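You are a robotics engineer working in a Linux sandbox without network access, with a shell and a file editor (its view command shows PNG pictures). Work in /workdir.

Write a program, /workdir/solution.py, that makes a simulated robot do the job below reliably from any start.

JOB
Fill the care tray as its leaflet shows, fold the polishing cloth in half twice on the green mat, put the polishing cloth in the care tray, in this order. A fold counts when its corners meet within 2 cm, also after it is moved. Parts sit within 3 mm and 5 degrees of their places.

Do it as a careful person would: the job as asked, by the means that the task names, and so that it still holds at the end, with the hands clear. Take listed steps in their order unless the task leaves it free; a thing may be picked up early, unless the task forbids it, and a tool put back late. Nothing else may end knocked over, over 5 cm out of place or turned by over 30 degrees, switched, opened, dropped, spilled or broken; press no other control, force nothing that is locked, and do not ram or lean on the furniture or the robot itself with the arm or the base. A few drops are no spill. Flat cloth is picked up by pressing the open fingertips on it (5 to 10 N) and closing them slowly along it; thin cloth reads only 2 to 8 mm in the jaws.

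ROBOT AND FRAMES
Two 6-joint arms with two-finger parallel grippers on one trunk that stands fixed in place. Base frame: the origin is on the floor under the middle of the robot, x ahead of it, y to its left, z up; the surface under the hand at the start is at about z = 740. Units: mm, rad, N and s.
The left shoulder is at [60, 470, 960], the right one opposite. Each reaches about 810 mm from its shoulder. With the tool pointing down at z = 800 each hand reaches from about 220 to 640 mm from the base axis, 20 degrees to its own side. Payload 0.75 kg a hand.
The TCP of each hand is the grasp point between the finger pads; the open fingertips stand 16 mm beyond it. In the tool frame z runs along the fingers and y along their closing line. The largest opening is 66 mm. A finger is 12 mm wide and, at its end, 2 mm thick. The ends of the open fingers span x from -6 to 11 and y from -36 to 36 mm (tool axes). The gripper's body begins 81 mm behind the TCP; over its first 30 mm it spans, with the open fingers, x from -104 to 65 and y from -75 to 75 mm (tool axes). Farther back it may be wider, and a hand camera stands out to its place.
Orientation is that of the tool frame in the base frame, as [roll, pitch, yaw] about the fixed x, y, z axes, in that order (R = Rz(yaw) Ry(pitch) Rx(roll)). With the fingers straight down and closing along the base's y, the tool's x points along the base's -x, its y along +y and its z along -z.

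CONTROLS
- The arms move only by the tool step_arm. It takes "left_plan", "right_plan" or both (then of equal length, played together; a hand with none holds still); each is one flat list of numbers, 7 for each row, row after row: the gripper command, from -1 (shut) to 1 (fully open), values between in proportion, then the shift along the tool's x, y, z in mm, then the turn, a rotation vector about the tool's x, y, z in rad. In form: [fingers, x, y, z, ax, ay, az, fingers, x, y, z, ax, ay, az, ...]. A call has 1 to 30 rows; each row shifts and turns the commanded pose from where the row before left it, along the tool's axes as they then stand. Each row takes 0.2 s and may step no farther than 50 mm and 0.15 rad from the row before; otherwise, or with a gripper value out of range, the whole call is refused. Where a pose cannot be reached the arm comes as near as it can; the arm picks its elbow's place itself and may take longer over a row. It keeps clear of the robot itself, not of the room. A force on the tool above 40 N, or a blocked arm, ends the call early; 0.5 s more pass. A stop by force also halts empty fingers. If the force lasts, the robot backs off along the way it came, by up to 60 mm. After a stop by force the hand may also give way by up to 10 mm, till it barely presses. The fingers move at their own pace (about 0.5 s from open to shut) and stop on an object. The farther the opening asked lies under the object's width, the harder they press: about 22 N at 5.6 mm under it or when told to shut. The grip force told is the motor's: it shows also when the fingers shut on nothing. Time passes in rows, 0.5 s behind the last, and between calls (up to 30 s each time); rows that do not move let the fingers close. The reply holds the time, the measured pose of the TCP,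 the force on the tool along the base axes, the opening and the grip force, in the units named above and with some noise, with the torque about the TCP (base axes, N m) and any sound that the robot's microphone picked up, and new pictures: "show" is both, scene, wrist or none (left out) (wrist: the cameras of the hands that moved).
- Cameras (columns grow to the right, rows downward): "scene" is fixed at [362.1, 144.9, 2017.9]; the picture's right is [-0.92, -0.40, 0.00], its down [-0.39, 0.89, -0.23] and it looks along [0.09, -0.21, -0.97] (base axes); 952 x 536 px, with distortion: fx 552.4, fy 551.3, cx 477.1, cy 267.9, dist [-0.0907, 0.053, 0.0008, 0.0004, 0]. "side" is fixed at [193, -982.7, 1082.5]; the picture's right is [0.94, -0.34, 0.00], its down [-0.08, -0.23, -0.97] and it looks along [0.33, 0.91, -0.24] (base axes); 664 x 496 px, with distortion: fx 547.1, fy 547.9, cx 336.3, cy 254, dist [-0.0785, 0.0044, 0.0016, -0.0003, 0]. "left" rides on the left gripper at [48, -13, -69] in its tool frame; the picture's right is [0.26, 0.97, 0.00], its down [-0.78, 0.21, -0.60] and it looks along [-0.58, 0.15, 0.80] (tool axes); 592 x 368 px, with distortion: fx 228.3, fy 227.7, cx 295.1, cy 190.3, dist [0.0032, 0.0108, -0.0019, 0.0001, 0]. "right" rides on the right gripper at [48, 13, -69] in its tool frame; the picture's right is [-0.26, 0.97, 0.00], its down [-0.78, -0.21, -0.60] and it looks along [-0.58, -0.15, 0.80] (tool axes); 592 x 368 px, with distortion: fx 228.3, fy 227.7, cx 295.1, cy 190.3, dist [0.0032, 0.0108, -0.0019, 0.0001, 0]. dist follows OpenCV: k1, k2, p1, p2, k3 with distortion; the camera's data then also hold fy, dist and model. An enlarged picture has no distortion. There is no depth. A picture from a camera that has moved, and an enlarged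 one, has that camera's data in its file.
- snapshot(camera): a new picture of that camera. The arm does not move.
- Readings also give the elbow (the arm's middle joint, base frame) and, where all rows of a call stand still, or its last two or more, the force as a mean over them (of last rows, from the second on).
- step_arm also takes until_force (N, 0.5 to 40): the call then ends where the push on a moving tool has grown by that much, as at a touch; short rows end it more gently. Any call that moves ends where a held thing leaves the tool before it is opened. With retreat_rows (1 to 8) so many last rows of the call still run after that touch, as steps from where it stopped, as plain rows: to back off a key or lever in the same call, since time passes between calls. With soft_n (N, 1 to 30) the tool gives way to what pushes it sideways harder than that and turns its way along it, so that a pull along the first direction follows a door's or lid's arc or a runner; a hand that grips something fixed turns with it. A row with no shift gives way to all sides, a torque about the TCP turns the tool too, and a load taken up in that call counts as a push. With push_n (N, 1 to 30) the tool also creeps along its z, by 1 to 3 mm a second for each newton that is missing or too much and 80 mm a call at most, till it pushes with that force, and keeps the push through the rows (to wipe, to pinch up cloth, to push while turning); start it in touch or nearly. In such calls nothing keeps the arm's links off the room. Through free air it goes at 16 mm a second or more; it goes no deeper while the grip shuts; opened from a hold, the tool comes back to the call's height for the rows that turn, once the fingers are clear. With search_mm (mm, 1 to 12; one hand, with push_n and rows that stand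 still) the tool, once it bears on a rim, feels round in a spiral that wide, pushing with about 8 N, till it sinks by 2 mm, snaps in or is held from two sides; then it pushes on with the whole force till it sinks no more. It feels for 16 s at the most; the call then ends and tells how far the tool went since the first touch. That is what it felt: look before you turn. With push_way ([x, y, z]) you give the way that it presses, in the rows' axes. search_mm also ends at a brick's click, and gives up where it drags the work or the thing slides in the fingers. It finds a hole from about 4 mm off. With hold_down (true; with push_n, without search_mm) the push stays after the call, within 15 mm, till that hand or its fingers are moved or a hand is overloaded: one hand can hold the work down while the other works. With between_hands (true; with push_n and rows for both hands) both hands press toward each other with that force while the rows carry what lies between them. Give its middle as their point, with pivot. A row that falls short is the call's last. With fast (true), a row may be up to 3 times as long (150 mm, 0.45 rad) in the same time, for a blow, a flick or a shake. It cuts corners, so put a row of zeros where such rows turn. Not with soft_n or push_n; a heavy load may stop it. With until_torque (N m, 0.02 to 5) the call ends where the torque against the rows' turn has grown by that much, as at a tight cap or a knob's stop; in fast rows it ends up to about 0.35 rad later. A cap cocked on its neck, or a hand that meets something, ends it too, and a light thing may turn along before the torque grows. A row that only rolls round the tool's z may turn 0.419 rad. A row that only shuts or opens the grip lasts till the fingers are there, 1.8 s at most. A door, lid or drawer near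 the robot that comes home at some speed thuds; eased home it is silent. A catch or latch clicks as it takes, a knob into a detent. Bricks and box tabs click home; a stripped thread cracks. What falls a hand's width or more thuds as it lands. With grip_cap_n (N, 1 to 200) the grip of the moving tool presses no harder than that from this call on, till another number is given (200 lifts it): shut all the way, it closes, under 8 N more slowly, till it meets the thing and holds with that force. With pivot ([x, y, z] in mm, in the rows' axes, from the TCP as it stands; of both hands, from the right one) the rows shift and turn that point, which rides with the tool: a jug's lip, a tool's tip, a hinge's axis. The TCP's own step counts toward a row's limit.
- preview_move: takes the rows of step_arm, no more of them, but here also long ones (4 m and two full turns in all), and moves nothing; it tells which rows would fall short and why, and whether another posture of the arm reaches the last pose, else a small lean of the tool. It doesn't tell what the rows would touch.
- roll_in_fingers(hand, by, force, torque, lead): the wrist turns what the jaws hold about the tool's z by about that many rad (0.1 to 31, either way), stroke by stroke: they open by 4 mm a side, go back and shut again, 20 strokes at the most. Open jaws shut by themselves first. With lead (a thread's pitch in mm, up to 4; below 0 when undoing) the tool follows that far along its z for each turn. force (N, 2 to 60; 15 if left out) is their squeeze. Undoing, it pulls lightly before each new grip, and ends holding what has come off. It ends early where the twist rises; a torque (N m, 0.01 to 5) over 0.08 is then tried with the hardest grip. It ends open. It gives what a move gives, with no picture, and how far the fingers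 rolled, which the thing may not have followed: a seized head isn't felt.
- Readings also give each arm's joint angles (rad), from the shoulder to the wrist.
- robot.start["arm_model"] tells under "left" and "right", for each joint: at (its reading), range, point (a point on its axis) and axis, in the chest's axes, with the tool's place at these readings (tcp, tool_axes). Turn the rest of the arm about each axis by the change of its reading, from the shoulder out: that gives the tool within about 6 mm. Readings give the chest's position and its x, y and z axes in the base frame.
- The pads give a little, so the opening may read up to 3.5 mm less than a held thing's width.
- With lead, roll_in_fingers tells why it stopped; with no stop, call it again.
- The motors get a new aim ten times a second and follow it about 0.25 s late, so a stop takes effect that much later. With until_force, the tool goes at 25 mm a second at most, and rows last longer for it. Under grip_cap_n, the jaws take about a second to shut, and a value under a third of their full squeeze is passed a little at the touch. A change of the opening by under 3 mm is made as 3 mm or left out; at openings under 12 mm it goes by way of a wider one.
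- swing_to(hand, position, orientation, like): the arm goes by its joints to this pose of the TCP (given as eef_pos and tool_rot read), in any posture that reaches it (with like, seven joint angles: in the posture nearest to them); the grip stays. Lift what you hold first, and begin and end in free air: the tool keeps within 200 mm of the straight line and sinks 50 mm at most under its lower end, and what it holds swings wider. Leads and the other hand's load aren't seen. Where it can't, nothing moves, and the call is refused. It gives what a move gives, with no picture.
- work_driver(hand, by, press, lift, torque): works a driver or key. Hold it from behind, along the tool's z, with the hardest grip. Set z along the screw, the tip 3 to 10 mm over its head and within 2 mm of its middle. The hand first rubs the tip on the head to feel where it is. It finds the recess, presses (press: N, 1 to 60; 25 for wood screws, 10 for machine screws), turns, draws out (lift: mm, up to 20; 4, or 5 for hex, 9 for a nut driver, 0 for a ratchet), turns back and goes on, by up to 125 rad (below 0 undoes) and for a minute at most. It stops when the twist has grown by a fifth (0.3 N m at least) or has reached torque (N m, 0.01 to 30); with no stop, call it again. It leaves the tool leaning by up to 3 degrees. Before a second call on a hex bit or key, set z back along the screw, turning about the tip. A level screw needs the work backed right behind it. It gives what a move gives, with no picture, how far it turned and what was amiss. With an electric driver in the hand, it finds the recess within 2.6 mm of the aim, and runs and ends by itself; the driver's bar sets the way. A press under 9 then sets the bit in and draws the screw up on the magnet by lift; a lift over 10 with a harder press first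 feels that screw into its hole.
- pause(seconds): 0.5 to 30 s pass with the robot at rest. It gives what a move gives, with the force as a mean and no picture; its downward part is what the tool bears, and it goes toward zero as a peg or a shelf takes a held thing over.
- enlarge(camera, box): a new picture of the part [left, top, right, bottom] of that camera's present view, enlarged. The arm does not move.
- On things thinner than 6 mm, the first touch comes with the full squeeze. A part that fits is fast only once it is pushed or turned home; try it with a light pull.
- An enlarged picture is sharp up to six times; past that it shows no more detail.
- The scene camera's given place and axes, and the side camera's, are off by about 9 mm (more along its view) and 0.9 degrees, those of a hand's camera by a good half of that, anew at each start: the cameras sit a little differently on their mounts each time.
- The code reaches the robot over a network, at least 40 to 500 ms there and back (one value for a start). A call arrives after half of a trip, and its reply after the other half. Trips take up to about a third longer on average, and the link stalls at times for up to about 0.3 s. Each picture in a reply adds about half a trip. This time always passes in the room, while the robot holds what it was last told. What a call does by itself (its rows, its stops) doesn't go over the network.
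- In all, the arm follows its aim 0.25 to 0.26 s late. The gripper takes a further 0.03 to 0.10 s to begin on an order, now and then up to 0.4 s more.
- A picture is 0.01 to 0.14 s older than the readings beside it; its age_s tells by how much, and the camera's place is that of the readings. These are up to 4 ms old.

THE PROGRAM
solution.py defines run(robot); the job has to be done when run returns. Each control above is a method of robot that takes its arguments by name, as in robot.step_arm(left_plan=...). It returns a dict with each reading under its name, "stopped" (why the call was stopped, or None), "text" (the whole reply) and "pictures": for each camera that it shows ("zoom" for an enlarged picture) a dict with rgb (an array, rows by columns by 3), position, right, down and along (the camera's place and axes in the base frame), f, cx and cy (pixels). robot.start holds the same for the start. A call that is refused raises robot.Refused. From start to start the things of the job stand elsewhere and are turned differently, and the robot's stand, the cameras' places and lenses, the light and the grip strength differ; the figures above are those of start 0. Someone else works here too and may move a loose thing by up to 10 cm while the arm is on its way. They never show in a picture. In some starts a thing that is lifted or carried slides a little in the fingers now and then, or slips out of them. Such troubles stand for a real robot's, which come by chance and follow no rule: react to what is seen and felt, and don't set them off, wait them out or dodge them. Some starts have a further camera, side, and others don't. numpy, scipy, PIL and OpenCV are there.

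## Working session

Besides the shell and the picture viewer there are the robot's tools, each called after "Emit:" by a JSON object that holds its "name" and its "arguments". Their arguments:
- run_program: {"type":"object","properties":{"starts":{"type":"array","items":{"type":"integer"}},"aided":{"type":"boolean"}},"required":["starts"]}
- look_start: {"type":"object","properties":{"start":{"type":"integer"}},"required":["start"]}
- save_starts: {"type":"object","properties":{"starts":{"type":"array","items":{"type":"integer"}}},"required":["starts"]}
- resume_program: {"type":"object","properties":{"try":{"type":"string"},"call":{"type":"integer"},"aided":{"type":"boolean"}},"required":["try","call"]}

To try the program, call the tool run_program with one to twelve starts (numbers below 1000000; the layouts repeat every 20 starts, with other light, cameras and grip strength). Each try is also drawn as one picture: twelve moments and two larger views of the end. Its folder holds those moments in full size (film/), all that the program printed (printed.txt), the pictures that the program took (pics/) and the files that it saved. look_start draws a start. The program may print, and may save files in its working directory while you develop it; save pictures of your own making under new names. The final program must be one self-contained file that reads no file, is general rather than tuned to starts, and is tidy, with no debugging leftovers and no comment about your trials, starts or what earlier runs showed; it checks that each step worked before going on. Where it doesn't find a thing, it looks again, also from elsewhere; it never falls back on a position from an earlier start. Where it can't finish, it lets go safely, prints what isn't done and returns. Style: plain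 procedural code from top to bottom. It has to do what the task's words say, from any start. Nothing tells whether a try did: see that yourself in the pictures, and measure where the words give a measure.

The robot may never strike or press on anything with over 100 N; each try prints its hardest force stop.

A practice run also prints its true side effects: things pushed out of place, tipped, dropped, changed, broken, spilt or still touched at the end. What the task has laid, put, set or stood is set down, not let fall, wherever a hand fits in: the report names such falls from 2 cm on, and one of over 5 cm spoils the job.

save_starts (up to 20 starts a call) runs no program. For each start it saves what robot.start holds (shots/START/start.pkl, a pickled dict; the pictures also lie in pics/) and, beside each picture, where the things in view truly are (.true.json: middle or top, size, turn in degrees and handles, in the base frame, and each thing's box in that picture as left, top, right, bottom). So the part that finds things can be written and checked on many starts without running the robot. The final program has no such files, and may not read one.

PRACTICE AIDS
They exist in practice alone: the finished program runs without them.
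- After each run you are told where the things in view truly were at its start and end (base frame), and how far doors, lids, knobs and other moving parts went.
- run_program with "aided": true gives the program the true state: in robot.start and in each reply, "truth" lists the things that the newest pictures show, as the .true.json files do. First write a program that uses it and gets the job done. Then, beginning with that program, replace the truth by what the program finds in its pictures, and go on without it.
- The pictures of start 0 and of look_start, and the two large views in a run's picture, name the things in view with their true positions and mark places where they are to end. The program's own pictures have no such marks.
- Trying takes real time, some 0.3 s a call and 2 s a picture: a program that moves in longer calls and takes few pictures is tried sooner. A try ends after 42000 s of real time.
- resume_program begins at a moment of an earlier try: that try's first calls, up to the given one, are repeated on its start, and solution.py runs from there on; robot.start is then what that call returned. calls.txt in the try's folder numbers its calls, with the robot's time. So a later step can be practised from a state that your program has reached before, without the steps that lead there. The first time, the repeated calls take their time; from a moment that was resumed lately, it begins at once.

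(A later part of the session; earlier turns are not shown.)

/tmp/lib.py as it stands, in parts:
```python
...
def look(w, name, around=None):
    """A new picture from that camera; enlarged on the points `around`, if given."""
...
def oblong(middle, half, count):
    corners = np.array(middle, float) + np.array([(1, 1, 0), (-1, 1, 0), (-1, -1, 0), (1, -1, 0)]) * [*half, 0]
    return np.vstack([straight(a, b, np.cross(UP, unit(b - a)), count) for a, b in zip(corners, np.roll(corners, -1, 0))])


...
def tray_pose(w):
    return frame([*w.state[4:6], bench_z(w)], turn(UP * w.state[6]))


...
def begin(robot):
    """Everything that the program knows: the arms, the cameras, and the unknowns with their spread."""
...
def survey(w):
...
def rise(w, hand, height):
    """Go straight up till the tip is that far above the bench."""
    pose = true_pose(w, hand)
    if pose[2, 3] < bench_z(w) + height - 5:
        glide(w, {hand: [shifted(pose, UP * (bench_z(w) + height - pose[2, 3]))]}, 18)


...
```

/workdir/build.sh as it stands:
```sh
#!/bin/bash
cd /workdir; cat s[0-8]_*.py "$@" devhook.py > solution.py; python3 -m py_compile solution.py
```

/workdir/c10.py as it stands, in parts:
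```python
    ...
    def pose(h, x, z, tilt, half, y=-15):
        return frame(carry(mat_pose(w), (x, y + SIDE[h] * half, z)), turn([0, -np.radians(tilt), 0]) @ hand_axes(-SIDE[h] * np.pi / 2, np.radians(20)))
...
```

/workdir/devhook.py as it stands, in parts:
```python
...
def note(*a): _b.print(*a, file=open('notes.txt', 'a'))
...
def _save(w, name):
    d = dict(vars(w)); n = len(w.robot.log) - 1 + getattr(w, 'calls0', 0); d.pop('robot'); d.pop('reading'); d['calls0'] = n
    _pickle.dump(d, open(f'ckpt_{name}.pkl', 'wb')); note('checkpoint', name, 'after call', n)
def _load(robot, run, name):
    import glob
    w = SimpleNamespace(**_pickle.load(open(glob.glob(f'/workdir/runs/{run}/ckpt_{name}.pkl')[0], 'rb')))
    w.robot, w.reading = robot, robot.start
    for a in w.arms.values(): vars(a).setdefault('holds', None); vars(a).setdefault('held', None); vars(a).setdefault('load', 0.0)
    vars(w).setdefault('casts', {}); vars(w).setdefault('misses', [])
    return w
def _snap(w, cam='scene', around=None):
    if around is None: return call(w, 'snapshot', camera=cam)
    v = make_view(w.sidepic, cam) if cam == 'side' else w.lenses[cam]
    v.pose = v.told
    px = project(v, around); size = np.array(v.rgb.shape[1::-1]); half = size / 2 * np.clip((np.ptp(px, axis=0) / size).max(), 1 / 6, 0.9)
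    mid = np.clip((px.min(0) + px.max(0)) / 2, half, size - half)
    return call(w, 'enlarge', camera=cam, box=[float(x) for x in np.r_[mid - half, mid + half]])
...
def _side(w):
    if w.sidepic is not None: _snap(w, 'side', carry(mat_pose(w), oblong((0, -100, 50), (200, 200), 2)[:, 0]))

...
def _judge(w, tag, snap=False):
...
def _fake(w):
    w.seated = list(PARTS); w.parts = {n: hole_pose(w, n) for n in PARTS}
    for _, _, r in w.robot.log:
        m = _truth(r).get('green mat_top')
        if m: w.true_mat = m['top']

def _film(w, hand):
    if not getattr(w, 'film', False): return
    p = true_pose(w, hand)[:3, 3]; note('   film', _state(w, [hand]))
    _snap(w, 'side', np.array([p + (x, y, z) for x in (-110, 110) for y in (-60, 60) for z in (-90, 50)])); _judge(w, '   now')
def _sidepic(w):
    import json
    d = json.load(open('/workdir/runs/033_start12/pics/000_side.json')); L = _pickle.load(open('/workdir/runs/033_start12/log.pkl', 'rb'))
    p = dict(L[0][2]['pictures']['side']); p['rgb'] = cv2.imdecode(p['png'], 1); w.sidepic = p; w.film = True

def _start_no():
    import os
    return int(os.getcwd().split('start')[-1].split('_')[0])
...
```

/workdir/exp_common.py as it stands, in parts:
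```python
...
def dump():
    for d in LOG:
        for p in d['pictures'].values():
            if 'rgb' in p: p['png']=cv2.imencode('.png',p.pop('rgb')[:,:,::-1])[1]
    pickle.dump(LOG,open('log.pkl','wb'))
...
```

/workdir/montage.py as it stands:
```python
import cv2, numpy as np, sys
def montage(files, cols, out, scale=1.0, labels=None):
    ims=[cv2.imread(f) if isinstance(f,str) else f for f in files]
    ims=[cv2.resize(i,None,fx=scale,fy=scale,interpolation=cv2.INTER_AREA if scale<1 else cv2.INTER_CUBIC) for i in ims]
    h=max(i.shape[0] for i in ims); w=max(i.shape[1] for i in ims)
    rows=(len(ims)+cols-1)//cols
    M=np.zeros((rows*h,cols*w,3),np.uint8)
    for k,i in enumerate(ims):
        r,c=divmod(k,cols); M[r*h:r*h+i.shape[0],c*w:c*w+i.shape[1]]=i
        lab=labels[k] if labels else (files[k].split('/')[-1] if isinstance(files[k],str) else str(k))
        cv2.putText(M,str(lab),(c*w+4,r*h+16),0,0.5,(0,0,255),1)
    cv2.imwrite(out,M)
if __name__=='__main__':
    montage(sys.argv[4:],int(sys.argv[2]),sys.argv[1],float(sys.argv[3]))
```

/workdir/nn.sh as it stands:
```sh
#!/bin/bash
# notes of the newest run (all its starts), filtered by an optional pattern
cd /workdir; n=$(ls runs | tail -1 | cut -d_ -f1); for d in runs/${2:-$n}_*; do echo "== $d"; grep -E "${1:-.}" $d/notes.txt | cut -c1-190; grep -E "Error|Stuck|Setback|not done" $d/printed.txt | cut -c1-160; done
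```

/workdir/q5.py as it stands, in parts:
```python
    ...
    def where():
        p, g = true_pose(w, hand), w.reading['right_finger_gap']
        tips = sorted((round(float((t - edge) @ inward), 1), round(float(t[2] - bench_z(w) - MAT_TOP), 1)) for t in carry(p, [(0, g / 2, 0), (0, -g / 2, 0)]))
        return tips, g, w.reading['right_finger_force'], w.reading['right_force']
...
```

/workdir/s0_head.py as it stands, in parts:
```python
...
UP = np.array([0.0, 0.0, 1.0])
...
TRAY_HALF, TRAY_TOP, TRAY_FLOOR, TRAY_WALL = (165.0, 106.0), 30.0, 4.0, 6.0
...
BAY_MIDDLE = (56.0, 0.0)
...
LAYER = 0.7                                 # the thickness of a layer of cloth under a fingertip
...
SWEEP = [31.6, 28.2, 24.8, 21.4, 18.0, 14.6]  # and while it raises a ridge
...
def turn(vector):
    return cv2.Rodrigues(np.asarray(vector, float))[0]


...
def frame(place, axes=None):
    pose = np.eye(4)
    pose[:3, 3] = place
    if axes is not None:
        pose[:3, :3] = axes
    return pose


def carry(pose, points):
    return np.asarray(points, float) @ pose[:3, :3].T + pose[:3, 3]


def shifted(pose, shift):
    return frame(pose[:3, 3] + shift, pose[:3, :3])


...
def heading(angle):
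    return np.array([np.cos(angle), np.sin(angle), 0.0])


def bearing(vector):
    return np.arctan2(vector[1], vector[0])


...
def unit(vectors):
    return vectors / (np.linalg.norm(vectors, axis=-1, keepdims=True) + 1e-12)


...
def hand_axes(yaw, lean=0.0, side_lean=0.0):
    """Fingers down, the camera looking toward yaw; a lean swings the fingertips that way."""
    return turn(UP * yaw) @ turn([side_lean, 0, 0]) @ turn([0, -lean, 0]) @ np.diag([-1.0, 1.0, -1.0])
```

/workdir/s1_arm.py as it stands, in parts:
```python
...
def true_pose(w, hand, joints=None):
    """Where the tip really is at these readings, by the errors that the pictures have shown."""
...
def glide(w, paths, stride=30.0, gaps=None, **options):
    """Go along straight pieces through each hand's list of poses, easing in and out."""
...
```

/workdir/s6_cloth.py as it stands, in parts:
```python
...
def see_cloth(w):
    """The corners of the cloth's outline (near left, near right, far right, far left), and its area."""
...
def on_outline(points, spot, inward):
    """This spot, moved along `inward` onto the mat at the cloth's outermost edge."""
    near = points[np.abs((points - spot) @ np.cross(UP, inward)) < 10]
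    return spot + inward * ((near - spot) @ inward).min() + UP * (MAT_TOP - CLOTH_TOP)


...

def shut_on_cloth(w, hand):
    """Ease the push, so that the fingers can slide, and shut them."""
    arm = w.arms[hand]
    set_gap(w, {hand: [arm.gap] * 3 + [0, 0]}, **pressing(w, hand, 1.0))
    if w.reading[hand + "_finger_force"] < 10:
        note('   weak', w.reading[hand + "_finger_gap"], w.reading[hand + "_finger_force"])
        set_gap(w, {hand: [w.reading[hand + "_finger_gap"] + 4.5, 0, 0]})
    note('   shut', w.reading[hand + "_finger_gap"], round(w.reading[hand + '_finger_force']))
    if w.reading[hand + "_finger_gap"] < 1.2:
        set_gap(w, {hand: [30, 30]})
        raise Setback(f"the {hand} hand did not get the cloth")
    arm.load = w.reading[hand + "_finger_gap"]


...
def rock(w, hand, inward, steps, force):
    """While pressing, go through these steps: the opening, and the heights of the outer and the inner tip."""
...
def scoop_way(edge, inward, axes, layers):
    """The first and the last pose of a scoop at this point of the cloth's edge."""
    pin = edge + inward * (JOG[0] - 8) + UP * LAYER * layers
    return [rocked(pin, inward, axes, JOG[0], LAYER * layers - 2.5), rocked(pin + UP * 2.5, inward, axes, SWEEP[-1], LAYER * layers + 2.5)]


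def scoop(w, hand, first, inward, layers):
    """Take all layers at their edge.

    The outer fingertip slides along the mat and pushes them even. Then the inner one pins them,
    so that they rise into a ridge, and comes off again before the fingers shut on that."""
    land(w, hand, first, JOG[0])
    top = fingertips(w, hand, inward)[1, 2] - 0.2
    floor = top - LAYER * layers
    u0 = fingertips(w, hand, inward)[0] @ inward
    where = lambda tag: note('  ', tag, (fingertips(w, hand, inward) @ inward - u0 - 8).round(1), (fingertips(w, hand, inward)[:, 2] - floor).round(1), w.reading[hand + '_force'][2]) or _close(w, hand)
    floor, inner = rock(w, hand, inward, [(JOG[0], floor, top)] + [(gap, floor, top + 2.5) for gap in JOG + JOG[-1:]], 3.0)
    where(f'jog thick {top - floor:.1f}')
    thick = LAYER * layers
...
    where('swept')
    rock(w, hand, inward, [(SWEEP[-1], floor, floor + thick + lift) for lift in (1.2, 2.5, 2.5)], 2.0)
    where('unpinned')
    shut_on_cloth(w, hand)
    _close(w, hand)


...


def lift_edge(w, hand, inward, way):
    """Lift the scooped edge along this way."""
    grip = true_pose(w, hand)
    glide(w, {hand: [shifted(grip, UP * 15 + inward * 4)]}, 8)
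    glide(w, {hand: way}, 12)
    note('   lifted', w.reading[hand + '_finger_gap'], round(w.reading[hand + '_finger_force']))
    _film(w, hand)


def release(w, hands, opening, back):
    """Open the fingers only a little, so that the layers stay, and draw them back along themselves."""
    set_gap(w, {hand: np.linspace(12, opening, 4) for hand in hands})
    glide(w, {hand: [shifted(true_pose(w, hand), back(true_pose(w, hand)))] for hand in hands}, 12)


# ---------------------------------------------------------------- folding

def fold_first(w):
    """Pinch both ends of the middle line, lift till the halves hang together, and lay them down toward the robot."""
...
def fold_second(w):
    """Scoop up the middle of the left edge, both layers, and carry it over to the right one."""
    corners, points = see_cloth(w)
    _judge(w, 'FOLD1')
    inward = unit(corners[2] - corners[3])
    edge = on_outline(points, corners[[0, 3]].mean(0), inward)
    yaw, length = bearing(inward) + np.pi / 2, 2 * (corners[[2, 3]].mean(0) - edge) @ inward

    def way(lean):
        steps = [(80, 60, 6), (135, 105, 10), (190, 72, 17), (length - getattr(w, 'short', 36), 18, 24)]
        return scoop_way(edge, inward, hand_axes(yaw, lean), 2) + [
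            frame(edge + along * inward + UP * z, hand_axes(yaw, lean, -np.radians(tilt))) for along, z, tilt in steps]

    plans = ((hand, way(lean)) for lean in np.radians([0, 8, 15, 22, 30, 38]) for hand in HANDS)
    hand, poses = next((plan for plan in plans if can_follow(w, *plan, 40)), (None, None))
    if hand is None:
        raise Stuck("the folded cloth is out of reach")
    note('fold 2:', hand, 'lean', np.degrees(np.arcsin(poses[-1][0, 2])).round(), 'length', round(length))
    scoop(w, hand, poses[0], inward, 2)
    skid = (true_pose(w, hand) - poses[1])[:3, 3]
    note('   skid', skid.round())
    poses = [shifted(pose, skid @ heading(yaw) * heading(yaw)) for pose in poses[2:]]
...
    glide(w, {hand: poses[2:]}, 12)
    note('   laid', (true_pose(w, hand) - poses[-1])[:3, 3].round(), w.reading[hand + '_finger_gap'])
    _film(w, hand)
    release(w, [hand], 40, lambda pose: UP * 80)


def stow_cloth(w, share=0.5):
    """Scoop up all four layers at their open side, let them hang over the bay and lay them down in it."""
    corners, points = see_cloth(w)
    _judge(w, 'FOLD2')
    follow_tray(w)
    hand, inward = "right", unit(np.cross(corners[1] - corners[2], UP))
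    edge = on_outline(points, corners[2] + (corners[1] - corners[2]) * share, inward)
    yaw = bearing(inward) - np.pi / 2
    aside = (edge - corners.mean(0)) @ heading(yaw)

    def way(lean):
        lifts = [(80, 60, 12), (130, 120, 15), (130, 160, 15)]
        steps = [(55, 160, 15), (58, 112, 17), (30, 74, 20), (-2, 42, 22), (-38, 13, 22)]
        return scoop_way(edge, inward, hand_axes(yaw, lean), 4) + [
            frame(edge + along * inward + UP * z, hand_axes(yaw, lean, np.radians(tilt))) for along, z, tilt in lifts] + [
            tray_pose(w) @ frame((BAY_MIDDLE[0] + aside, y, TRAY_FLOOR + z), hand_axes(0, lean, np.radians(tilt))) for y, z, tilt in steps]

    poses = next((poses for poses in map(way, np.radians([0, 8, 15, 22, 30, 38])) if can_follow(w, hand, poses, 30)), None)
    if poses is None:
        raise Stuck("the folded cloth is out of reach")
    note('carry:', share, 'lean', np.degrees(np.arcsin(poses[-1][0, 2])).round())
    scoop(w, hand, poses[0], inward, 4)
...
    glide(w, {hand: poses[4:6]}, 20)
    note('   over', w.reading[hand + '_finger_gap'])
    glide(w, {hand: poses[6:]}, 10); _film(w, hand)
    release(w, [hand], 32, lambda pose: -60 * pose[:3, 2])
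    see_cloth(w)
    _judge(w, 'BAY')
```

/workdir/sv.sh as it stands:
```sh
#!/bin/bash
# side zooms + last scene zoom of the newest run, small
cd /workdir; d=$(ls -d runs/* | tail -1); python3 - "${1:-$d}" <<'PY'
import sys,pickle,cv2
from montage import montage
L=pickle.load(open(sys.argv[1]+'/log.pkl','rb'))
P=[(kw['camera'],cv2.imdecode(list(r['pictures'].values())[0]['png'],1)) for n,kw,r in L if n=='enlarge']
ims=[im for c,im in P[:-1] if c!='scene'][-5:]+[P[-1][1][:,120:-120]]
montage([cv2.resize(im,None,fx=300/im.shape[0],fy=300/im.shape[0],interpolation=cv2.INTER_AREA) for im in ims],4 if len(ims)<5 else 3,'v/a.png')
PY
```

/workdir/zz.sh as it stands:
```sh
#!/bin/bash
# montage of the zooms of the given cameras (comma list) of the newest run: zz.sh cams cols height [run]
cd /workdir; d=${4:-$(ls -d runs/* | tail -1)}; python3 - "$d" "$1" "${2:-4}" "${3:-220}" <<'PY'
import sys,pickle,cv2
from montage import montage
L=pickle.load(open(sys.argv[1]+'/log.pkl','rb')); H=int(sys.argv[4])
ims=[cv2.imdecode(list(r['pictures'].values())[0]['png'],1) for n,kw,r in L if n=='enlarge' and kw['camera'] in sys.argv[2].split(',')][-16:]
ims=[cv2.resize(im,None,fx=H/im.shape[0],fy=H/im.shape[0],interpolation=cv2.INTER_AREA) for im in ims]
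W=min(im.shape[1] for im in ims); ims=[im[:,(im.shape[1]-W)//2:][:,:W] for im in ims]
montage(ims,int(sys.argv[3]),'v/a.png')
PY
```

View /workdir/v/a.png

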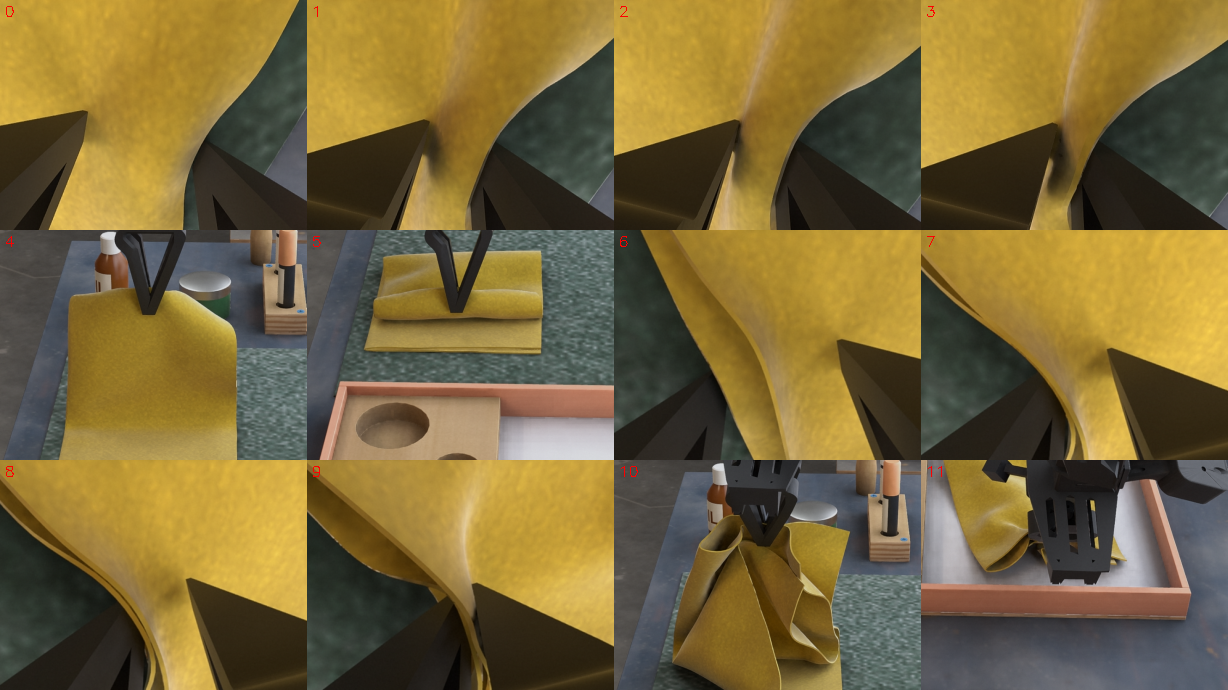

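```bash
cd /workdir && python3 - <<'EOF'
s=open('s6_cloth.py').read()
a=s.index('    thick = LAYER * layers\n'); b=s.index("    shut_on_cloth(w, hand)\n    _close")
s=s[:a]+'''    thick = LAYER * layers
    sweep, force = getattr(w, 'sweep', ([(gap, 0) for gap in SWEEP], 8.0))
    rock(w, hand, inward, [(JOG[-1], floor, floor + thick)] * 3 + [(gap, floor + up, floor + thick) for gap, up in sweep + sweep[-1:]], force)
    where('swept')
    rock(w, hand, inward, [(SWEEP[-1], floor, floor + thick + lift) for lift in (1.2, 2.5, 2.5)], 2.0)
    where('unpinned')
'''+s[b:]
s=s.replace('''def lift_edge(''','''def peek_pose(edge, inward, axes):
    """The pose from which the hand's camera sees under the edge that the fingers hold."""
    return frame(edge + inward * 45 + UP * 40, turn(np.cross(inward, UP) * np.radians(28)) @ axes)


def lift_edge(''')
open('s6_cloth.py','w').write(s)
EOF
cat > q6.py <<'EOF'
def steps(a, b): return [float(g) for g in np.linspace(a, b, 1 + int((a - b) / 3.3))]
ROCK = [(36.6, 0), (33.2, 0), (33.2, 2), (29.8, 6), (29.8, 10), (26.4, 13), (23, 14), (19.6, 10), (19.6, 6), (16.2, 2.5), (16.2, 0)]
VARIANTS = {'A': (35, None, 8.0), 'A14': (35, None, 14.0), 'B': (47, None, 8.0), 'B14': (47, None, 14.0), 'C': (40, ROCK, 7.0)}
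def trial(w, layers, name, share):
    global JOG, SWEEP
    pin, path, force = VARIANTS[name]
    JOG = steps(pin + 17, pin); path = path or [(g, 0) for g in steps(pin, 14.6)[1:]]; SWEEP = [g for g, _ in path]; w.sweep = (path, force)
    corners, points = see_cloth(w); _judge(w, 'FOLD2' if layers == 4 else 'FOLD1')
    if layers == 4:
        hand, inward = "right", unit(np.cross(corners[1] - corners[2], UP))
        edge = on_outline(points, corners[2] + (corners[1] - corners[2]) * share, inward); yaw = bearing(inward) - np.pi / 2
    else:
        hand, inward = "left", unit(corners[2] - corners[3])
        edge = on_outline(points, corners[3] + (corners[0] - corners[3]) * share, inward); yaw = bearing(inward) + np.pi / 2
    note('TRIAL', name)
    axes = hand_axes(yaw)
    scoop(w, hand, scoop_way(edge, inward, axes, layers)[0], inward, layers)
    grip = true_pose(w, hand); peek = peek_pose(edge, inward, axes)
    glide(w, {hand: [shifted(grip, UP * 15 + inward * 4)]}, 8)
    glide(w, {hand: [peek]}, 10)
    note('   peek', w.reading[hand + '_finger_gap'], len(w.robot.log), 'edge', edge.round(1).tolist(), inward.round(3).tolist())
    v = look(w, hand, np.array([edge + inward * a + heading(yaw) * b for a in (-15, 75) for b in (-35, 45)]))
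    PEEKS.append((edge, inward, v.pose, v.focal, v.centre, v.rgb, v.hidden, w.casts[hand])); _pickle.dump(PEEKS, open('peeks.pkl', 'wb'))
    if layers == 4: _snap(w, 'side', np.array([edge + (x, y, z) for x in (-90, 90) for y in (0, 40) for z in (-10, 60)]))
    glide(w, {hand: [frame(edge + inward * 17 + UP * 8, peek[:3, :3])]}, 8)
    release(w, [hand], 30, lambda pose: -30 * pose[:3, 2] + UP * 40)
PEEKS = []
def run(robot):
    w = _load(robot, '047_start12', 'fold2'); _sidepic(w)
    for name in ['A', 'C', 'A14', 'B14', 'C', 'A14']:
        try: trial(w, 4, name, 0.5)
        except Setback as e:
            note('SETBACK', e); rise(w, 'right', 100)
    see_cloth(w); _judge(w, 'FOLD2')
EOF
./build.sh q6.py
```

```text
(no output)
```

Emit:
{"name": "resume_program", "arguments": {"try": "047_start12", "call": 87, "aided": true}}

```text
start 12: the program ran to its end; ended at 372 s after 78 calls; force stops 3, the hardest at 51 N; side effects: none; picture: runs/060_start12/film.png
truly, at the start (base frame, mm): polish tin middle [421.0, 244.0, 758.0], turned 155.0 degrees; oil bottle middle [331.0, 229.0, 784.0], turned -67.0 degrees; wax brush middle [479.0, 377.0, 781.0], turned -111.0 degrees; beech touch up pen middle [500.0, 220.0, 792.0], turned -90.0 degrees; white touch up pen middle [500.0, 300.0, 792.0], turned -90.0 degrees; beech filler stick middle [665.0, 277.0, 770.0], turned -81.0 degrees; white filler stick middle [698.0, 192.0, 770.0], turned -148.0 degrees; polishing cloth middle [475.0, -19.0, 744.0], its own corners [[323.0, 108.0, 743.0], [340.0, -169.0, 743.0], [626.0, -137.0, 743.0], [611.0, 118.0, 743.0]], 94% lying open; green mat top [470.0, -15.0, 742.0], turned -90.0 degrees; care tray top [526.0, -320.0, 744.0], turned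 -90.0 degrees; care tray middle [470.0, -320.0, 755.0], turned -90.0 degrees; small drawer box middle [570.0, 580.0, 762.0], turned -90.0 degrees
truly, at the end (base frame, mm): polish tin middle [421.0, 244.0, 758.0], turned 155.0 degrees; oil bottle middle [331.0, 229.0, 784.0], turned -67.0 degrees; wax brush middle [479.0, 377.0, 781.0], turned -111.0 degrees; beech touch up pen middle [500.0, 220.0, 792.0], turned -90.0 degrees; white touch up pen middle [500.0, 300.0, 792.0], turned -90.0 degrees; beech filler stick middle [665.0, 277.0, 770.0], turned -81.0 degrees; white filler stick middle [698.0, 192.0, 770.0], turned -148.0 degrees; polishing cloth middle [382.0, -139.0, 748.0], its own corners [[452.0, -206.0, 756.0], [448.0, -191.0, 743.0], [427.0, -203.0, 741.0], [449.0, -211.0, 754.0]], 25% lying open; green mat top [470.0, -15.0, 742.0], turned -90.0 degrees; care tray top [526.0, -322.0, 744.0], turned -90.0 degrees; riser side middle [365.0, -630.0, 780.0], turned 90.0 degrees; riser divider middle [435.0, -630.0, 780.0], turned 90.0 degrees; riser side middle [505.0, -630.0, 780.0], turned 90.0 degrees; care tray middle [470.0, -322.0, 755.0], turned -90.0 degrees; small drawer box middle [570.0, 580.0, 762.0], turned -90.0 degrees
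cpu 3.7
```

```bash
cd /workdir && ./nn.sh 'TRIAL|FOLD|jog|swept|shut|SETB|!!|weak' && ./zz.sh left,right,side 4 230
```

```text
== runs/060_start12
FOLD2 worst 9 from FR: NR [-1, -3, -1] NL [0, 4, 4] FL [-2, -5, 2] top 758.0
TRIAL A
   jog thick 2.7 [ 8.7 44.3] [0.  5.6] 12.7
   swept [27.1 42.3] [0.2 3.1] 15.3
   !! 9 stopped in row 7 (right hand): the held thing left the tool; the commanded pose is now the measured one
   shut 9.4 23
FOLD2 worst 10 from FR: NR [-3, 2, -1] NL [5, 4, 5] FL [1, 0, 2] top 768.0
TRIAL C
   jog thick 3.1 [ 9.9 49.8] [0.  5.4] 4.2
   swept [32.2 48.9] [1.5 4.4] 17.5
   shut 4.0 23
FOLD2 worst 20 from FR: NR [5, 19, 0] NL [7, 6, 3] FL [3, -1, 2] top 760.0
TRIAL A14
   jog thick 2.3 [10.2 45.1] [0.  5.4] 2.5
   !! 43 stopped in row 15 (right hand): the held thing left the tool; the commanded pose is now the measured one
   swept [27.1 41.6] [0.4 3.2] 1.4
   weak 8.3 9.9
   shut 7.9 12
FOLD2 worst 32 from FR: NR [28, 8, 0] NL [27, -7, 16] FL [25, -11, 13] top 763.0
TRIAL B14
   jog thick 4.7 [-2.1 48.8] [0.  4.8] 10.9
   !! 61 stopped in row 15 (right hand): the force on the tool passed its limit at 44 N (the readings are from after th
SETBACK stopped in row 15 (right hand): the force on the tool passed its limit at 44 N (the readings are from after the stop); the commanded pose is now the measured one
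   !! 62 stopped in row 4 (right hand): the held thing left the tool; the commanded pose is now the measured one
FOLD2 worst 29 from FR: NR [21, 12, 2] NL [25, -3, 15] FL [22, -8, 13] top 762.0
TRIAL C
   !! 68 stopped in row 6 (right hand): the force on the tool passed its limit at 43 N (the readings are from after the
SETBACK stopped in row 6 (right hand): the force on the tool passed its limit at 43 N (the readings are from after the stop); the commanded pose is now the measured one
FOLD2 worst 29 from FR: NR [21, 12, 2] NL [25, -3, 15] FL [22, -8, 13] top 762.0
TRIAL A14
   !! 74 stopped in row 5 (right hand): the force on the tool passed its limit at 51 N (the readings are from after the
SETBACK stopped in row 5 (right hand): the force on the tool passed its limit at 51 N (the readings are from after the stop); the commanded pose is now the measured one
FOLD2 worst 29 from FR: NR [21, 12, 2] NL [25, -3, 15] FL [22, -8, 13] top 762.0
```

View /workdir/v/a.png

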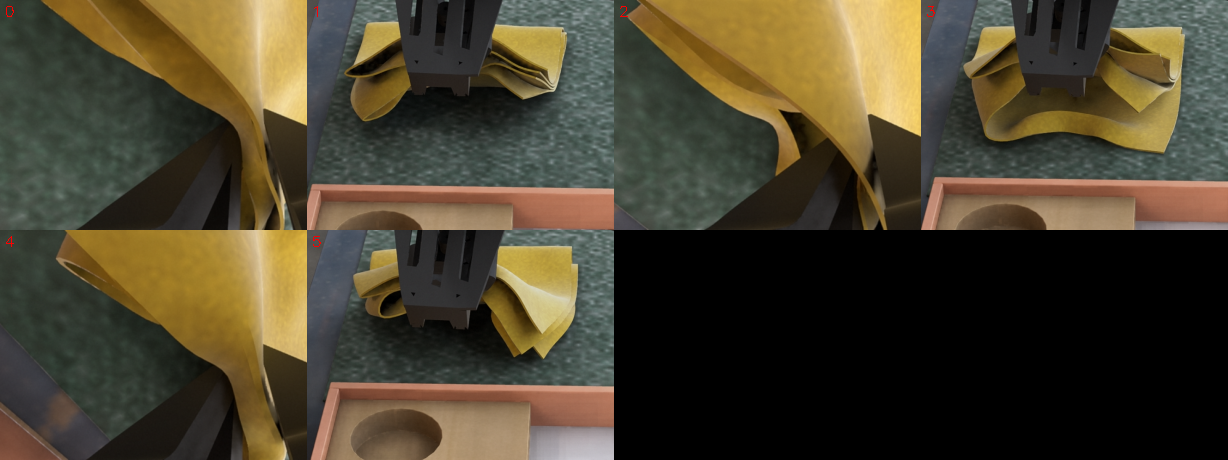

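```bash
cd /workdir && python3 - <<'EOF'
s=open('s6_cloth.py').read()
a=s.index('def lift_edge('); b=s.index('def release')
s=s[:a]+'''def lift_edge(w, hand, edge, inward, peek):
    """Lift the scooped edge a little, and see that no layer has stayed on the mat."""
    grip = true_pose(w, hand)
    glide(w, {hand: [shifted(grip, UP * 15 + inward * 4)]}, 8)
    glide(w, {hand: [peek]}, 10)
    ahead = heading(w.state[3])
    view = look(w, hand, np.array([edge + inward * along + ahead * aside for along in (-15, 75) for aside in (-25, 70)]))
    note('   peek', w.reading[hand + '_finger_gap'], round(w.reading[hand + '_finger_force']))
    _peek(w, hand, edge, inward, view)


'''+s[b:]
s=s.replace('''        steps = [(80, 60, 6), (135, 105, 10), (190, 72, 17), (length - getattr(w, 'short', 36), 18, 24)]
        return scoop_way(edge, inward, hand_axes(yaw, lean), 2) + [
''','''        steps = [(80, 70, -12), (135, 105, 5), (190, 72, 17), (length - getattr(w, 'short', 36), 18, 24)]
        return scoop_way(edge, inward, hand_axes(yaw, lean), 2) + [peek_pose(edge, inward, hand_axes(yaw, lean))] + [
''')
s=s.replace('''    lift_edge(w, hand, inward, poses[:2])
    glide(w, {hand: poses[2:]}, 12)''','''    lift_edge(w, hand, edge, inward, poses[0])
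    glide(w, {hand: poses[1:]}, 12)''')
s=s.replace('''        lifts = [(80, 60, 12), (130, 120, 15), (130, 160, 15)]''','''        lifts = [(85, 80, 20), (125, 120, 15), (130, 160, 15)]''')
s=s.replace('''scoop_way(edge, inward, hand_axes(yaw, lean), 4) + [
''','''scoop_way(edge, inward, hand_axes(yaw, lean), 4) + [peek_pose(edge, inward, hand_axes(yaw, lean))] + [
''')
s=s.replace('''    lift_edge(w, hand, inward, poses[2:4])
    glide(w, {hand: poses[4:6]}, 20)''','''    lift_edge(w, hand, edge, inward, poses[2])
    glide(w, {hand: poses[3:7]}, 15); _film(w, hand)''').replace("glide(w, {hand: poses[6:]}, 10); _film","glide(w, {hand: poses[7:]}, 10); _film")
open('s6_cloth.py','w').write(s)
open('devhook.py','a').write('''
_PEEKS = []
def _peek(w, hand, edge, inward, v):
    _PEEKS.append((edge, inward, v.pose, v.focal, v.centre, v.rgb, v.hidden, w.casts[hand])); _pickle.dump(_PEEKS, open('peeks.pkl', 'wb'))
''')
EOF
sed -i '/^PEEKS = \[\]/d; s/^    PEEKS.append.*/    _peek(w, hand, edge, inward, v)/' q6.py
cat > q4.py <<'EOF'
def run(robot):
    w = _load(robot, '047_start12', 'fold2'); _sidepic(w)
    stow_cloth(w)
    _snap(w, 'side', carry(tray_pose(w), oblong((56, 0, 20), (110, 110), 2)[:, 0])); _snap(w, 'scene', carry(tray_pose(w), oblong((56, 0, 20), (110, 110), 2)[:, 0]))
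EOF
./build.sh q4.py
```

```text
(no output)
```

Emit:
{"name": "resume_program", "arguments": {"try": "047_start12", "call": 87, "aided": true}}

```text
start 12: the program ran to its end; ended at 260 s after 26 calls; force stops 0; side effects: none; picture: runs/061_start12/film.png
truly, at the start (base frame, mm): polish tin middle [421.0, 244.0, 758.0], turned 155.0 degrees; oil bottle middle [331.0, 229.0, 784.0], turned -67.0 degrees; wax brush middle [479.0, 377.0, 781.0], turned -111.0 degrees; beech touch up pen middle [500.0, 220.0, 792.0], turned -90.0 degrees; white touch up pen middle [500.0, 300.0, 792.0], turned -90.0 degrees; beech filler stick middle [665.0, 277.0, 770.0], turned -81.0 degrees; white filler stick middle [698.0, 192.0, 770.0], turned -148.0 degrees; polishing cloth middle [475.0, -19.0, 744.0], its own corners [[323.0, 108.0, 743.0], [340.0, -169.0, 743.0], [626.0, -137.0, 743.0], [611.0, 118.0, 743.0]], 94% lying open; green mat top [470.0, -15.0, 742.0], turned -90.0 degrees; care tray top [526.0, -320.0, 744.0], turned -90.0 degrees; care tray middle [470.0, -320.0, 755.0], turned -90.0 degrees; small drawer box middle [570.0, 580.0, 762.0], turned -90.0 degrees
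truly, at the end (base frame, mm): polish tin middle [421.0, 244.0, 758.0], turned 155.0 degrees; oil bottle middle [331.0, 229.0, 784.0], turned -67.0 degrees; wax brush middle [479.0, 377.0, 781.0], turned -111.0 degrees; beech touch up pen middle [500.0, 220.0, 792.0], turned -90.0 degrees; white touch up pen middle [500.0, 300.0, 792.0], turned -90.0 degrees; beech filler stick middle [665.0, 277.0, 770.0], turned -81.0 degrees; white filler stick middle [698.0, 192.0, 770.0], turned -148.0 degrees; polishing cloth middle [526.0, -325.0, 749.0], its own corners [[595.0, -388.0, 751.0], [584.0, -399.0, 745.0], [589.0, -395.0, 746.0], [593.0, -394.0, 748.0]], 25% lying open; green mat top [470.0, -15.0, 742.0], turned -90.0 degrees; care tray top [526.0, -320.0, 744.0], turned -90.0 degrees; riser side middle [365.0, -630.0, 780.0], turned 90.0 degrees; riser divider middle [435.0, -630.0, 780.0], turned 90.0 degrees; riser side middle [505.0, -630.0, 780.0], turned 90.0 degrees; care tray middle [470.0, -320.0, 755.0], turned -90.0 degrees; small drawer box middle [570.0, 580.0, 762.0], turned -90.0 degrees
cpu 1.1
```

```bash
cd /workdir && ./nn.sh && ./sv.sh
```

```text
== runs/061_start12
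   cloth [[-160, 17], [-160, -123], [-19, -125], [-15, 17]] area 210
FOLD2 worst 9 from FR: NR [-1, -3, -1] NL [0, 4, 4] FL [-2, -5, 2] top 758.0
carry: 0.5 lean 0.0
   jog thick 2.7 [ 4.4 39.6] [0.  5.3] 7.7
   swept [25.  38.4] [0.1 2.9] 13.5
   unpinned [26.1 38.5] [0.4 5.2] 12.1
   shut 8.6 22
   peek 7.6 19
   film r: p[ 527.4 -269.7  903.7] F[-4.  -0.6 -0.9] gap 7.6 18.7
   now worst 32 from FR: NR [-5, -2, -7] NL [10, 17, 14] FL [2, -1, 6] top 933.0
   over 7.6
   film r: p[ 528.8 -363.5  756.8] F[0.3 0.3 1.2] gap 7.6 18.2
   now worst 25 from FR: NR [-8, -2, 0] NL [8, 9, 15] FL [1, -2, 7] top 786.0
   cloth [[-17, -241], [-17, -379], [124, -379], [127, -245]] area 207
BAY worst 17 from FR: NR [-5, -4, -1] NL [6, 7, 5] FL [4, 1, 2] top 768.0
   hull in bay [[-73.0, 68.0], [-72.0, -73.0], [68.0, -74.0], [71.0, 63.0]]
```

View /workdir/v/a.png

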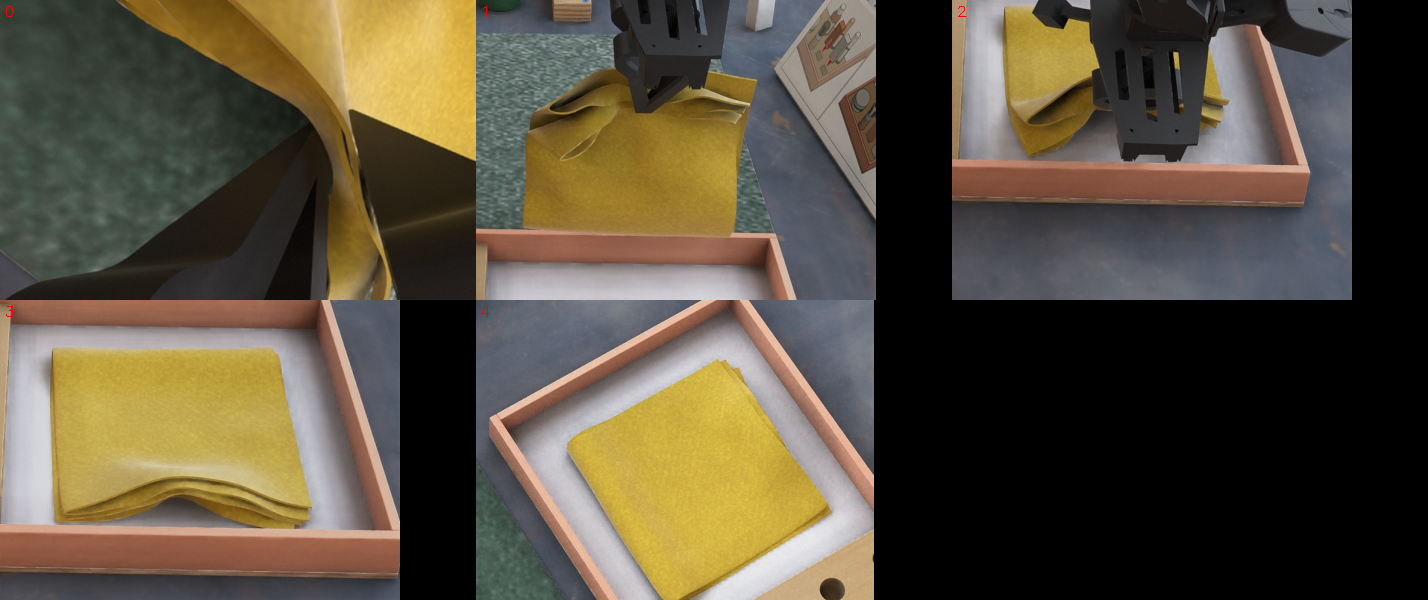

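```bash
cd /workdir && python3 - <<'EOF'
s=open('s6_cloth.py').read()
s=s.replace('''# ---------------------------------------------------------------- folding
''','''def pat(w, hand, pose):
    """Press down the bulge that the fingers have left."""
    _judge(w, '   before pat', True)
    glide(w, {hand: [shifted(pose, UP * 40), shifted(pose, UP * 20)]}, 12)
    glide(w, {hand: [shifted(pose, -UP * 5)]}, 4, until_force=3)
    note('   pat', (true_pose(w, hand) - pose)[:3, 3].round())
    glide(w, {hand: [shifted(true_pose(w, hand), UP * 15)]}, 8)
    rise(w, hand, 80)


# ---------------------------------------------------------------- folding
''')
s=s.replace("getattr(w, 'short', 36)","getattr(w, 'short', 46)")
s=s.replace('''    release(w, [hand], 40, lambda pose: UP * 80)
''','''    release(w, [hand], 32, lambda pose: UP * 35 + inward * 35)
    pat(w, hand, frame(edge + inward * (length - 28) + UP * 4, poses[0][:3, :3] @ turn([np.radians(28) * np.sign(poses[0][:3, 1] @ inward), 0, 0])))
''')
s=s.replace('''        steps = [(55, 160, 15), (58, 112, 17), (30, 74, 20), (-2, 42, 22), (-38, 13, 22)]''','''        steps = [(55, 160, 15), (58, 112, 17), (26, 76, 20), (-12, 50, 22), (-42, 32, 22), (-40, 11, 22)]''')
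s=s.replace('''    release(w, [hand], 32, lambda pose: -60 * pose[:3, 2])
''','''    release(w, [hand], 32, lambda pose: -40 * pose[:3, 2])
    pat(w, hand, frame(poses[-1][:3, 3] - UP * 7 + poses[-1][:3, 1] * [2, 2, 0], turn(-tray_pose(w)[:3, 0] * np.radians(22)) @ poses[-1][:3, :3]))
''')
open('s6_cloth.py','w').write(s)
EOF
python3 - <<'EOF'
import numpy as np
exec(open('/workdir/s0_head.py').read())
src=open('/workdir/s6_cloth.py').read(); exec(src)
inward=np.array([0,-1.,0]); p=peek_pose(np.zeros(3),inward,hand_axes(0))
print(p[:3,2], (p[:3,:3] @ turn([np.radians(28) * np.sign(p[:3, 1] @ inward), 0, 0]))[:,2], hand_axes(0,0,-np.radians(24))[:,2], hand_axes(0,0,np.radians(22))[:,2])
EOF
grep -n "steps = \[(80" -A3 s6_cloth.py
```

```text
[ 0.         -0.46947156 -0.88294759] [ 0.00000000e+00 -2.65380654e-17 -1.00000000e+00] [ 0.         -0.40673664 -0.91354546] [ 0.          0.37460659 -0.92718385]
218:        steps = [(80, 70, -12), (135, 105, 5), (190, 72, 17), (length - getattr(w, 'short', 46), 18, 24)]
219-        return scoop_way(edge, inward, hand_axes(yaw, lean), 2) + [peek_pose(edge, inward, hand_axes(yaw, lean))] + [
220-            frame(edge + along * inward + UP * z, hand_axes(yaw, lean, -np.radians(tilt))) for along, z, tilt in steps]
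221-
```

```bash
cd /workdir && python3 - <<'EOF'
s=open('s6_cloth.py').read()
s=s.replace("steps = [(80, 70, -12), (135, 105, 5), (190, 72, 17),","steps = [(80, 75, 22), (135, 105, 16), (190, 72, 18),")
a=s.index('def pat('); b=s.index('# ---------------------------------------------------------------- folding')
s=s[:a]+'''def pat(w, hand, spot):
    """Press down the bulge that the fingers have left at this spot."""
    _judge(w, '   before pat', True)
    pose = frame(spot, true_pose(w, hand)[:3, :3])
    glide(w, {hand: [shifted(pose, UP * 45), shifted(pose, UP * 22)]}, 12, {hand: 13.0})
    glide(w, {hand: [shifted(pose, -UP * 2)]}, 4, until_force=3)
    note('   pat', (true_pose(w, hand) - pose)[:3, 3].round())
    glide(w, {hand: [shifted(true_pose(w, hand), UP * 15)]}, 8)
    rise(w, hand, 80)


'''+s[b:]
import re
s=re.sub(r"    pat\(w, hand, frame\(edge \+ inward \* \(length - 28\).*\n","    pat(w, hand, edge + inward * (length - 18) + UP * 5)\n",s)
s=re.sub(r"    pat\(w, hand, frame\(poses\[-1\].*\n","    pat(w, hand, carry(tray_pose(w), (BAY_MIDDLE[0] + aside, -56, TRAY_FLOOR + 5)))\n",s)
open('s6_cloth.py','w').write(s)
EOF
cat > q3.py <<'EOF'
def run(robot):
    n = _start_no(); w = _load(robot, f'047_start{n}', 'fold1')
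    if n == 12: _sidepic(w)
    fold_second(w); _save(w, 'fold2')
    if n == 12: _side(w)
    stow_cloth(w)
    if n == 12: _snap(w, 'side', carry(tray_pose(w), oblong((56, 0, 20), (110, 110), 2)[:, 0]))
    _snap(w, 'scene', carry(tray_pose(w), oblong((56, 0, 20), (110, 110), 2)[:, 0]))
EOF
./build.sh q3.py
```

```text
(no output)
```

Emit:
{"name": "resume_program", "arguments": {"try": "047_start12", "call": 72, "aided": true}}

```text
start 12: the program ran to its end; ended at 279 s after 56 calls; force stops 0; side effects: none; picture: runs/062_start12/film.png
truly, at the start (base frame, mm): polish tin middle [421.0, 244.0, 758.0], turned 155.0 degrees; oil bottle middle [331.0, 229.0, 784.0], turned -67.0 degrees; wax brush middle [479.0, 377.0, 781.0], turned -111.0 degrees; beech touch up pen middle [500.0, 220.0, 792.0], turned -90.0 degrees; white touch up pen middle [500.0, 300.0, 792.0], turned -90.0 degrees; beech filler stick middle [665.0, 277.0, 770.0], turned -81.0 degrees; white filler stick middle [698.0, 192.0, 770.0], turned -148.0 degrees; polishing cloth middle [475.0, -19.0, 744.0], its own corners [[323.0, 108.0, 743.0], [340.0, -169.0, 743.0], [626.0, -137.0, 743.0], [611.0, 118.0, 743.0]], 94% lying open; green mat top [470.0, -15.0, 742.0], turned -90.0 degrees; care tray top [526.0, -320.0, 744.0], turned -90.0 degrees; care tray middle [470.0, -320.0, 755.0], turned -90.0 degrees; small drawer box middle [570.0, 580.0, 762.0], turned -90.0 degrees
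truly, at the end (base frame, mm): polish tin middle [421.0, 244.0, 758.0], turned 155.0 degrees; oil bottle middle [331.0, 229.0, 784.0], turned -67.0 degrees; wax brush middle [479.0, 377.0, 781.0], turned -111.0 degrees; beech touch up pen middle [500.0, 220.0, 792.0], turned -90.0 degrees; white touch up pen middle [500.0, 300.0, 792.0], turned -90.0 degrees; beech filler stick middle [665.0, 277.0, 770.0], turned -81.0 degrees; white filler stick middle [698.0, 192.0, 770.0], turned -148.0 degrees; polishing cloth middle [525.0, -325.0, 748.0], its own corners [[593.0, -393.0, 751.0], [591.0, -389.0, 745.0], [595.0, -389.0, 747.0], [592.0, -398.0, 749.0]], 26% lying open; green mat top [470.0, -15.0, 742.0], turned -90.0 degrees; care tray top [526.0, -320.0, 744.0], turned -90.0 degrees; riser side middle [365.0, -630.0, 780.0], turned 90.0 degrees; riser divider middle [435.0, -630.0, 780.0], turned 90.0 degrees; riser side middle [505.0, -630.0, 780.0], turned 90.0 degrees; care tray middle [470.0, -320.0, 755.0], turned -90.0 degrees; small drawer box middle [570.0, 580.0, 762.0], turned -90.0 degrees
cpu 2.1
```

```bash
cd /workdir && ./nn.sh 'FOLD|jog|swept|shut|SETB|!!|weak|peek|pat|BAY|hull|fold 2' && ./zz.sh left,right,side 4 230
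```

```text
== runs/062_start12
FOLD1 gaps 2 3 [0, -1, -2] [-1, -3, -1] top 747.0
fold 2: left lean -0.0 length 287
   jog thick 1.8 [ 6.5 41.2] [0.  3.9] 4.6
   swept [23.9 38.2] [0.1 1.5] 15.2
   shut 6.5 23
   peek 4.0 23
   before pat worst 10 from FR: NR [-1, -3, -2] NL [-3, 0, 5] FL [-5, -9, 2] top 762.0
   pat [-1.  1. 17.]
FOLD2 worst 10 from FR: NR [-1, -3, -2] NL [-3, 0, 6] FL [-5, -9, 2] top 762.0
   jog thick 2.9 [ 3.2 38.1] [0. 5.] 9.8
   swept [24.1 37.8] [0.3 2.9] 14.4
   weak 6.1 8.6
   shut 4.3 23
   peek 3.6 23
   before pat worst 11 from FR: NR [-3, 1, -2] NL [0, -3, 4] FL [-1, -9, 2] top 764.0
   pat [ 1. -1.  2.]
BAY worst 10 from FR: NR [-4, 0, -2] NL [-2, -4, 4] FL [-3, -9, 2] top 764.0
   hull in bay [[-75.0, 65.0], [-73.0, -75.0], [67.0, -78.0], [67.0, 67.0]]
```

View /workdir/v/a.png

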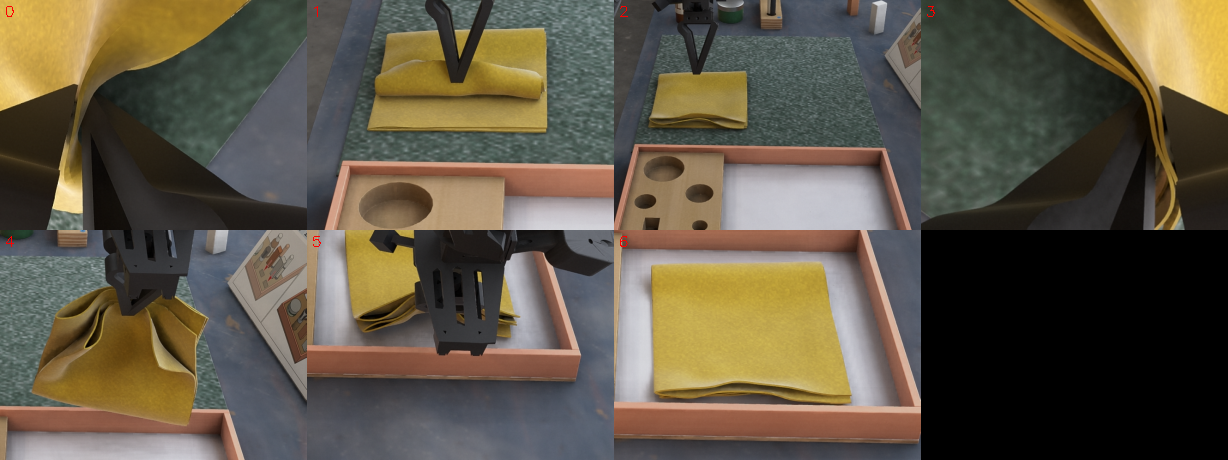

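```bash
cd /workdir && cp s6_cloth.py old_s6_062.txt && cat > q1.py <<'EOF'
def run(robot):
    w = begin(robot)
    survey(w); _fake(w); _save(w, 'survey')
    fold_first(w); _save(w, 'fold1')
    fold_second(w); _save(w, 'fold2')
    stow_cloth(w)
    _snap(w, 'scene', carry(tray_pose(w), oblong((56, 0, 20), (110, 110), 2)[:, 0]))
EOF
./build.sh q1.py
```

```text
(no output)
```

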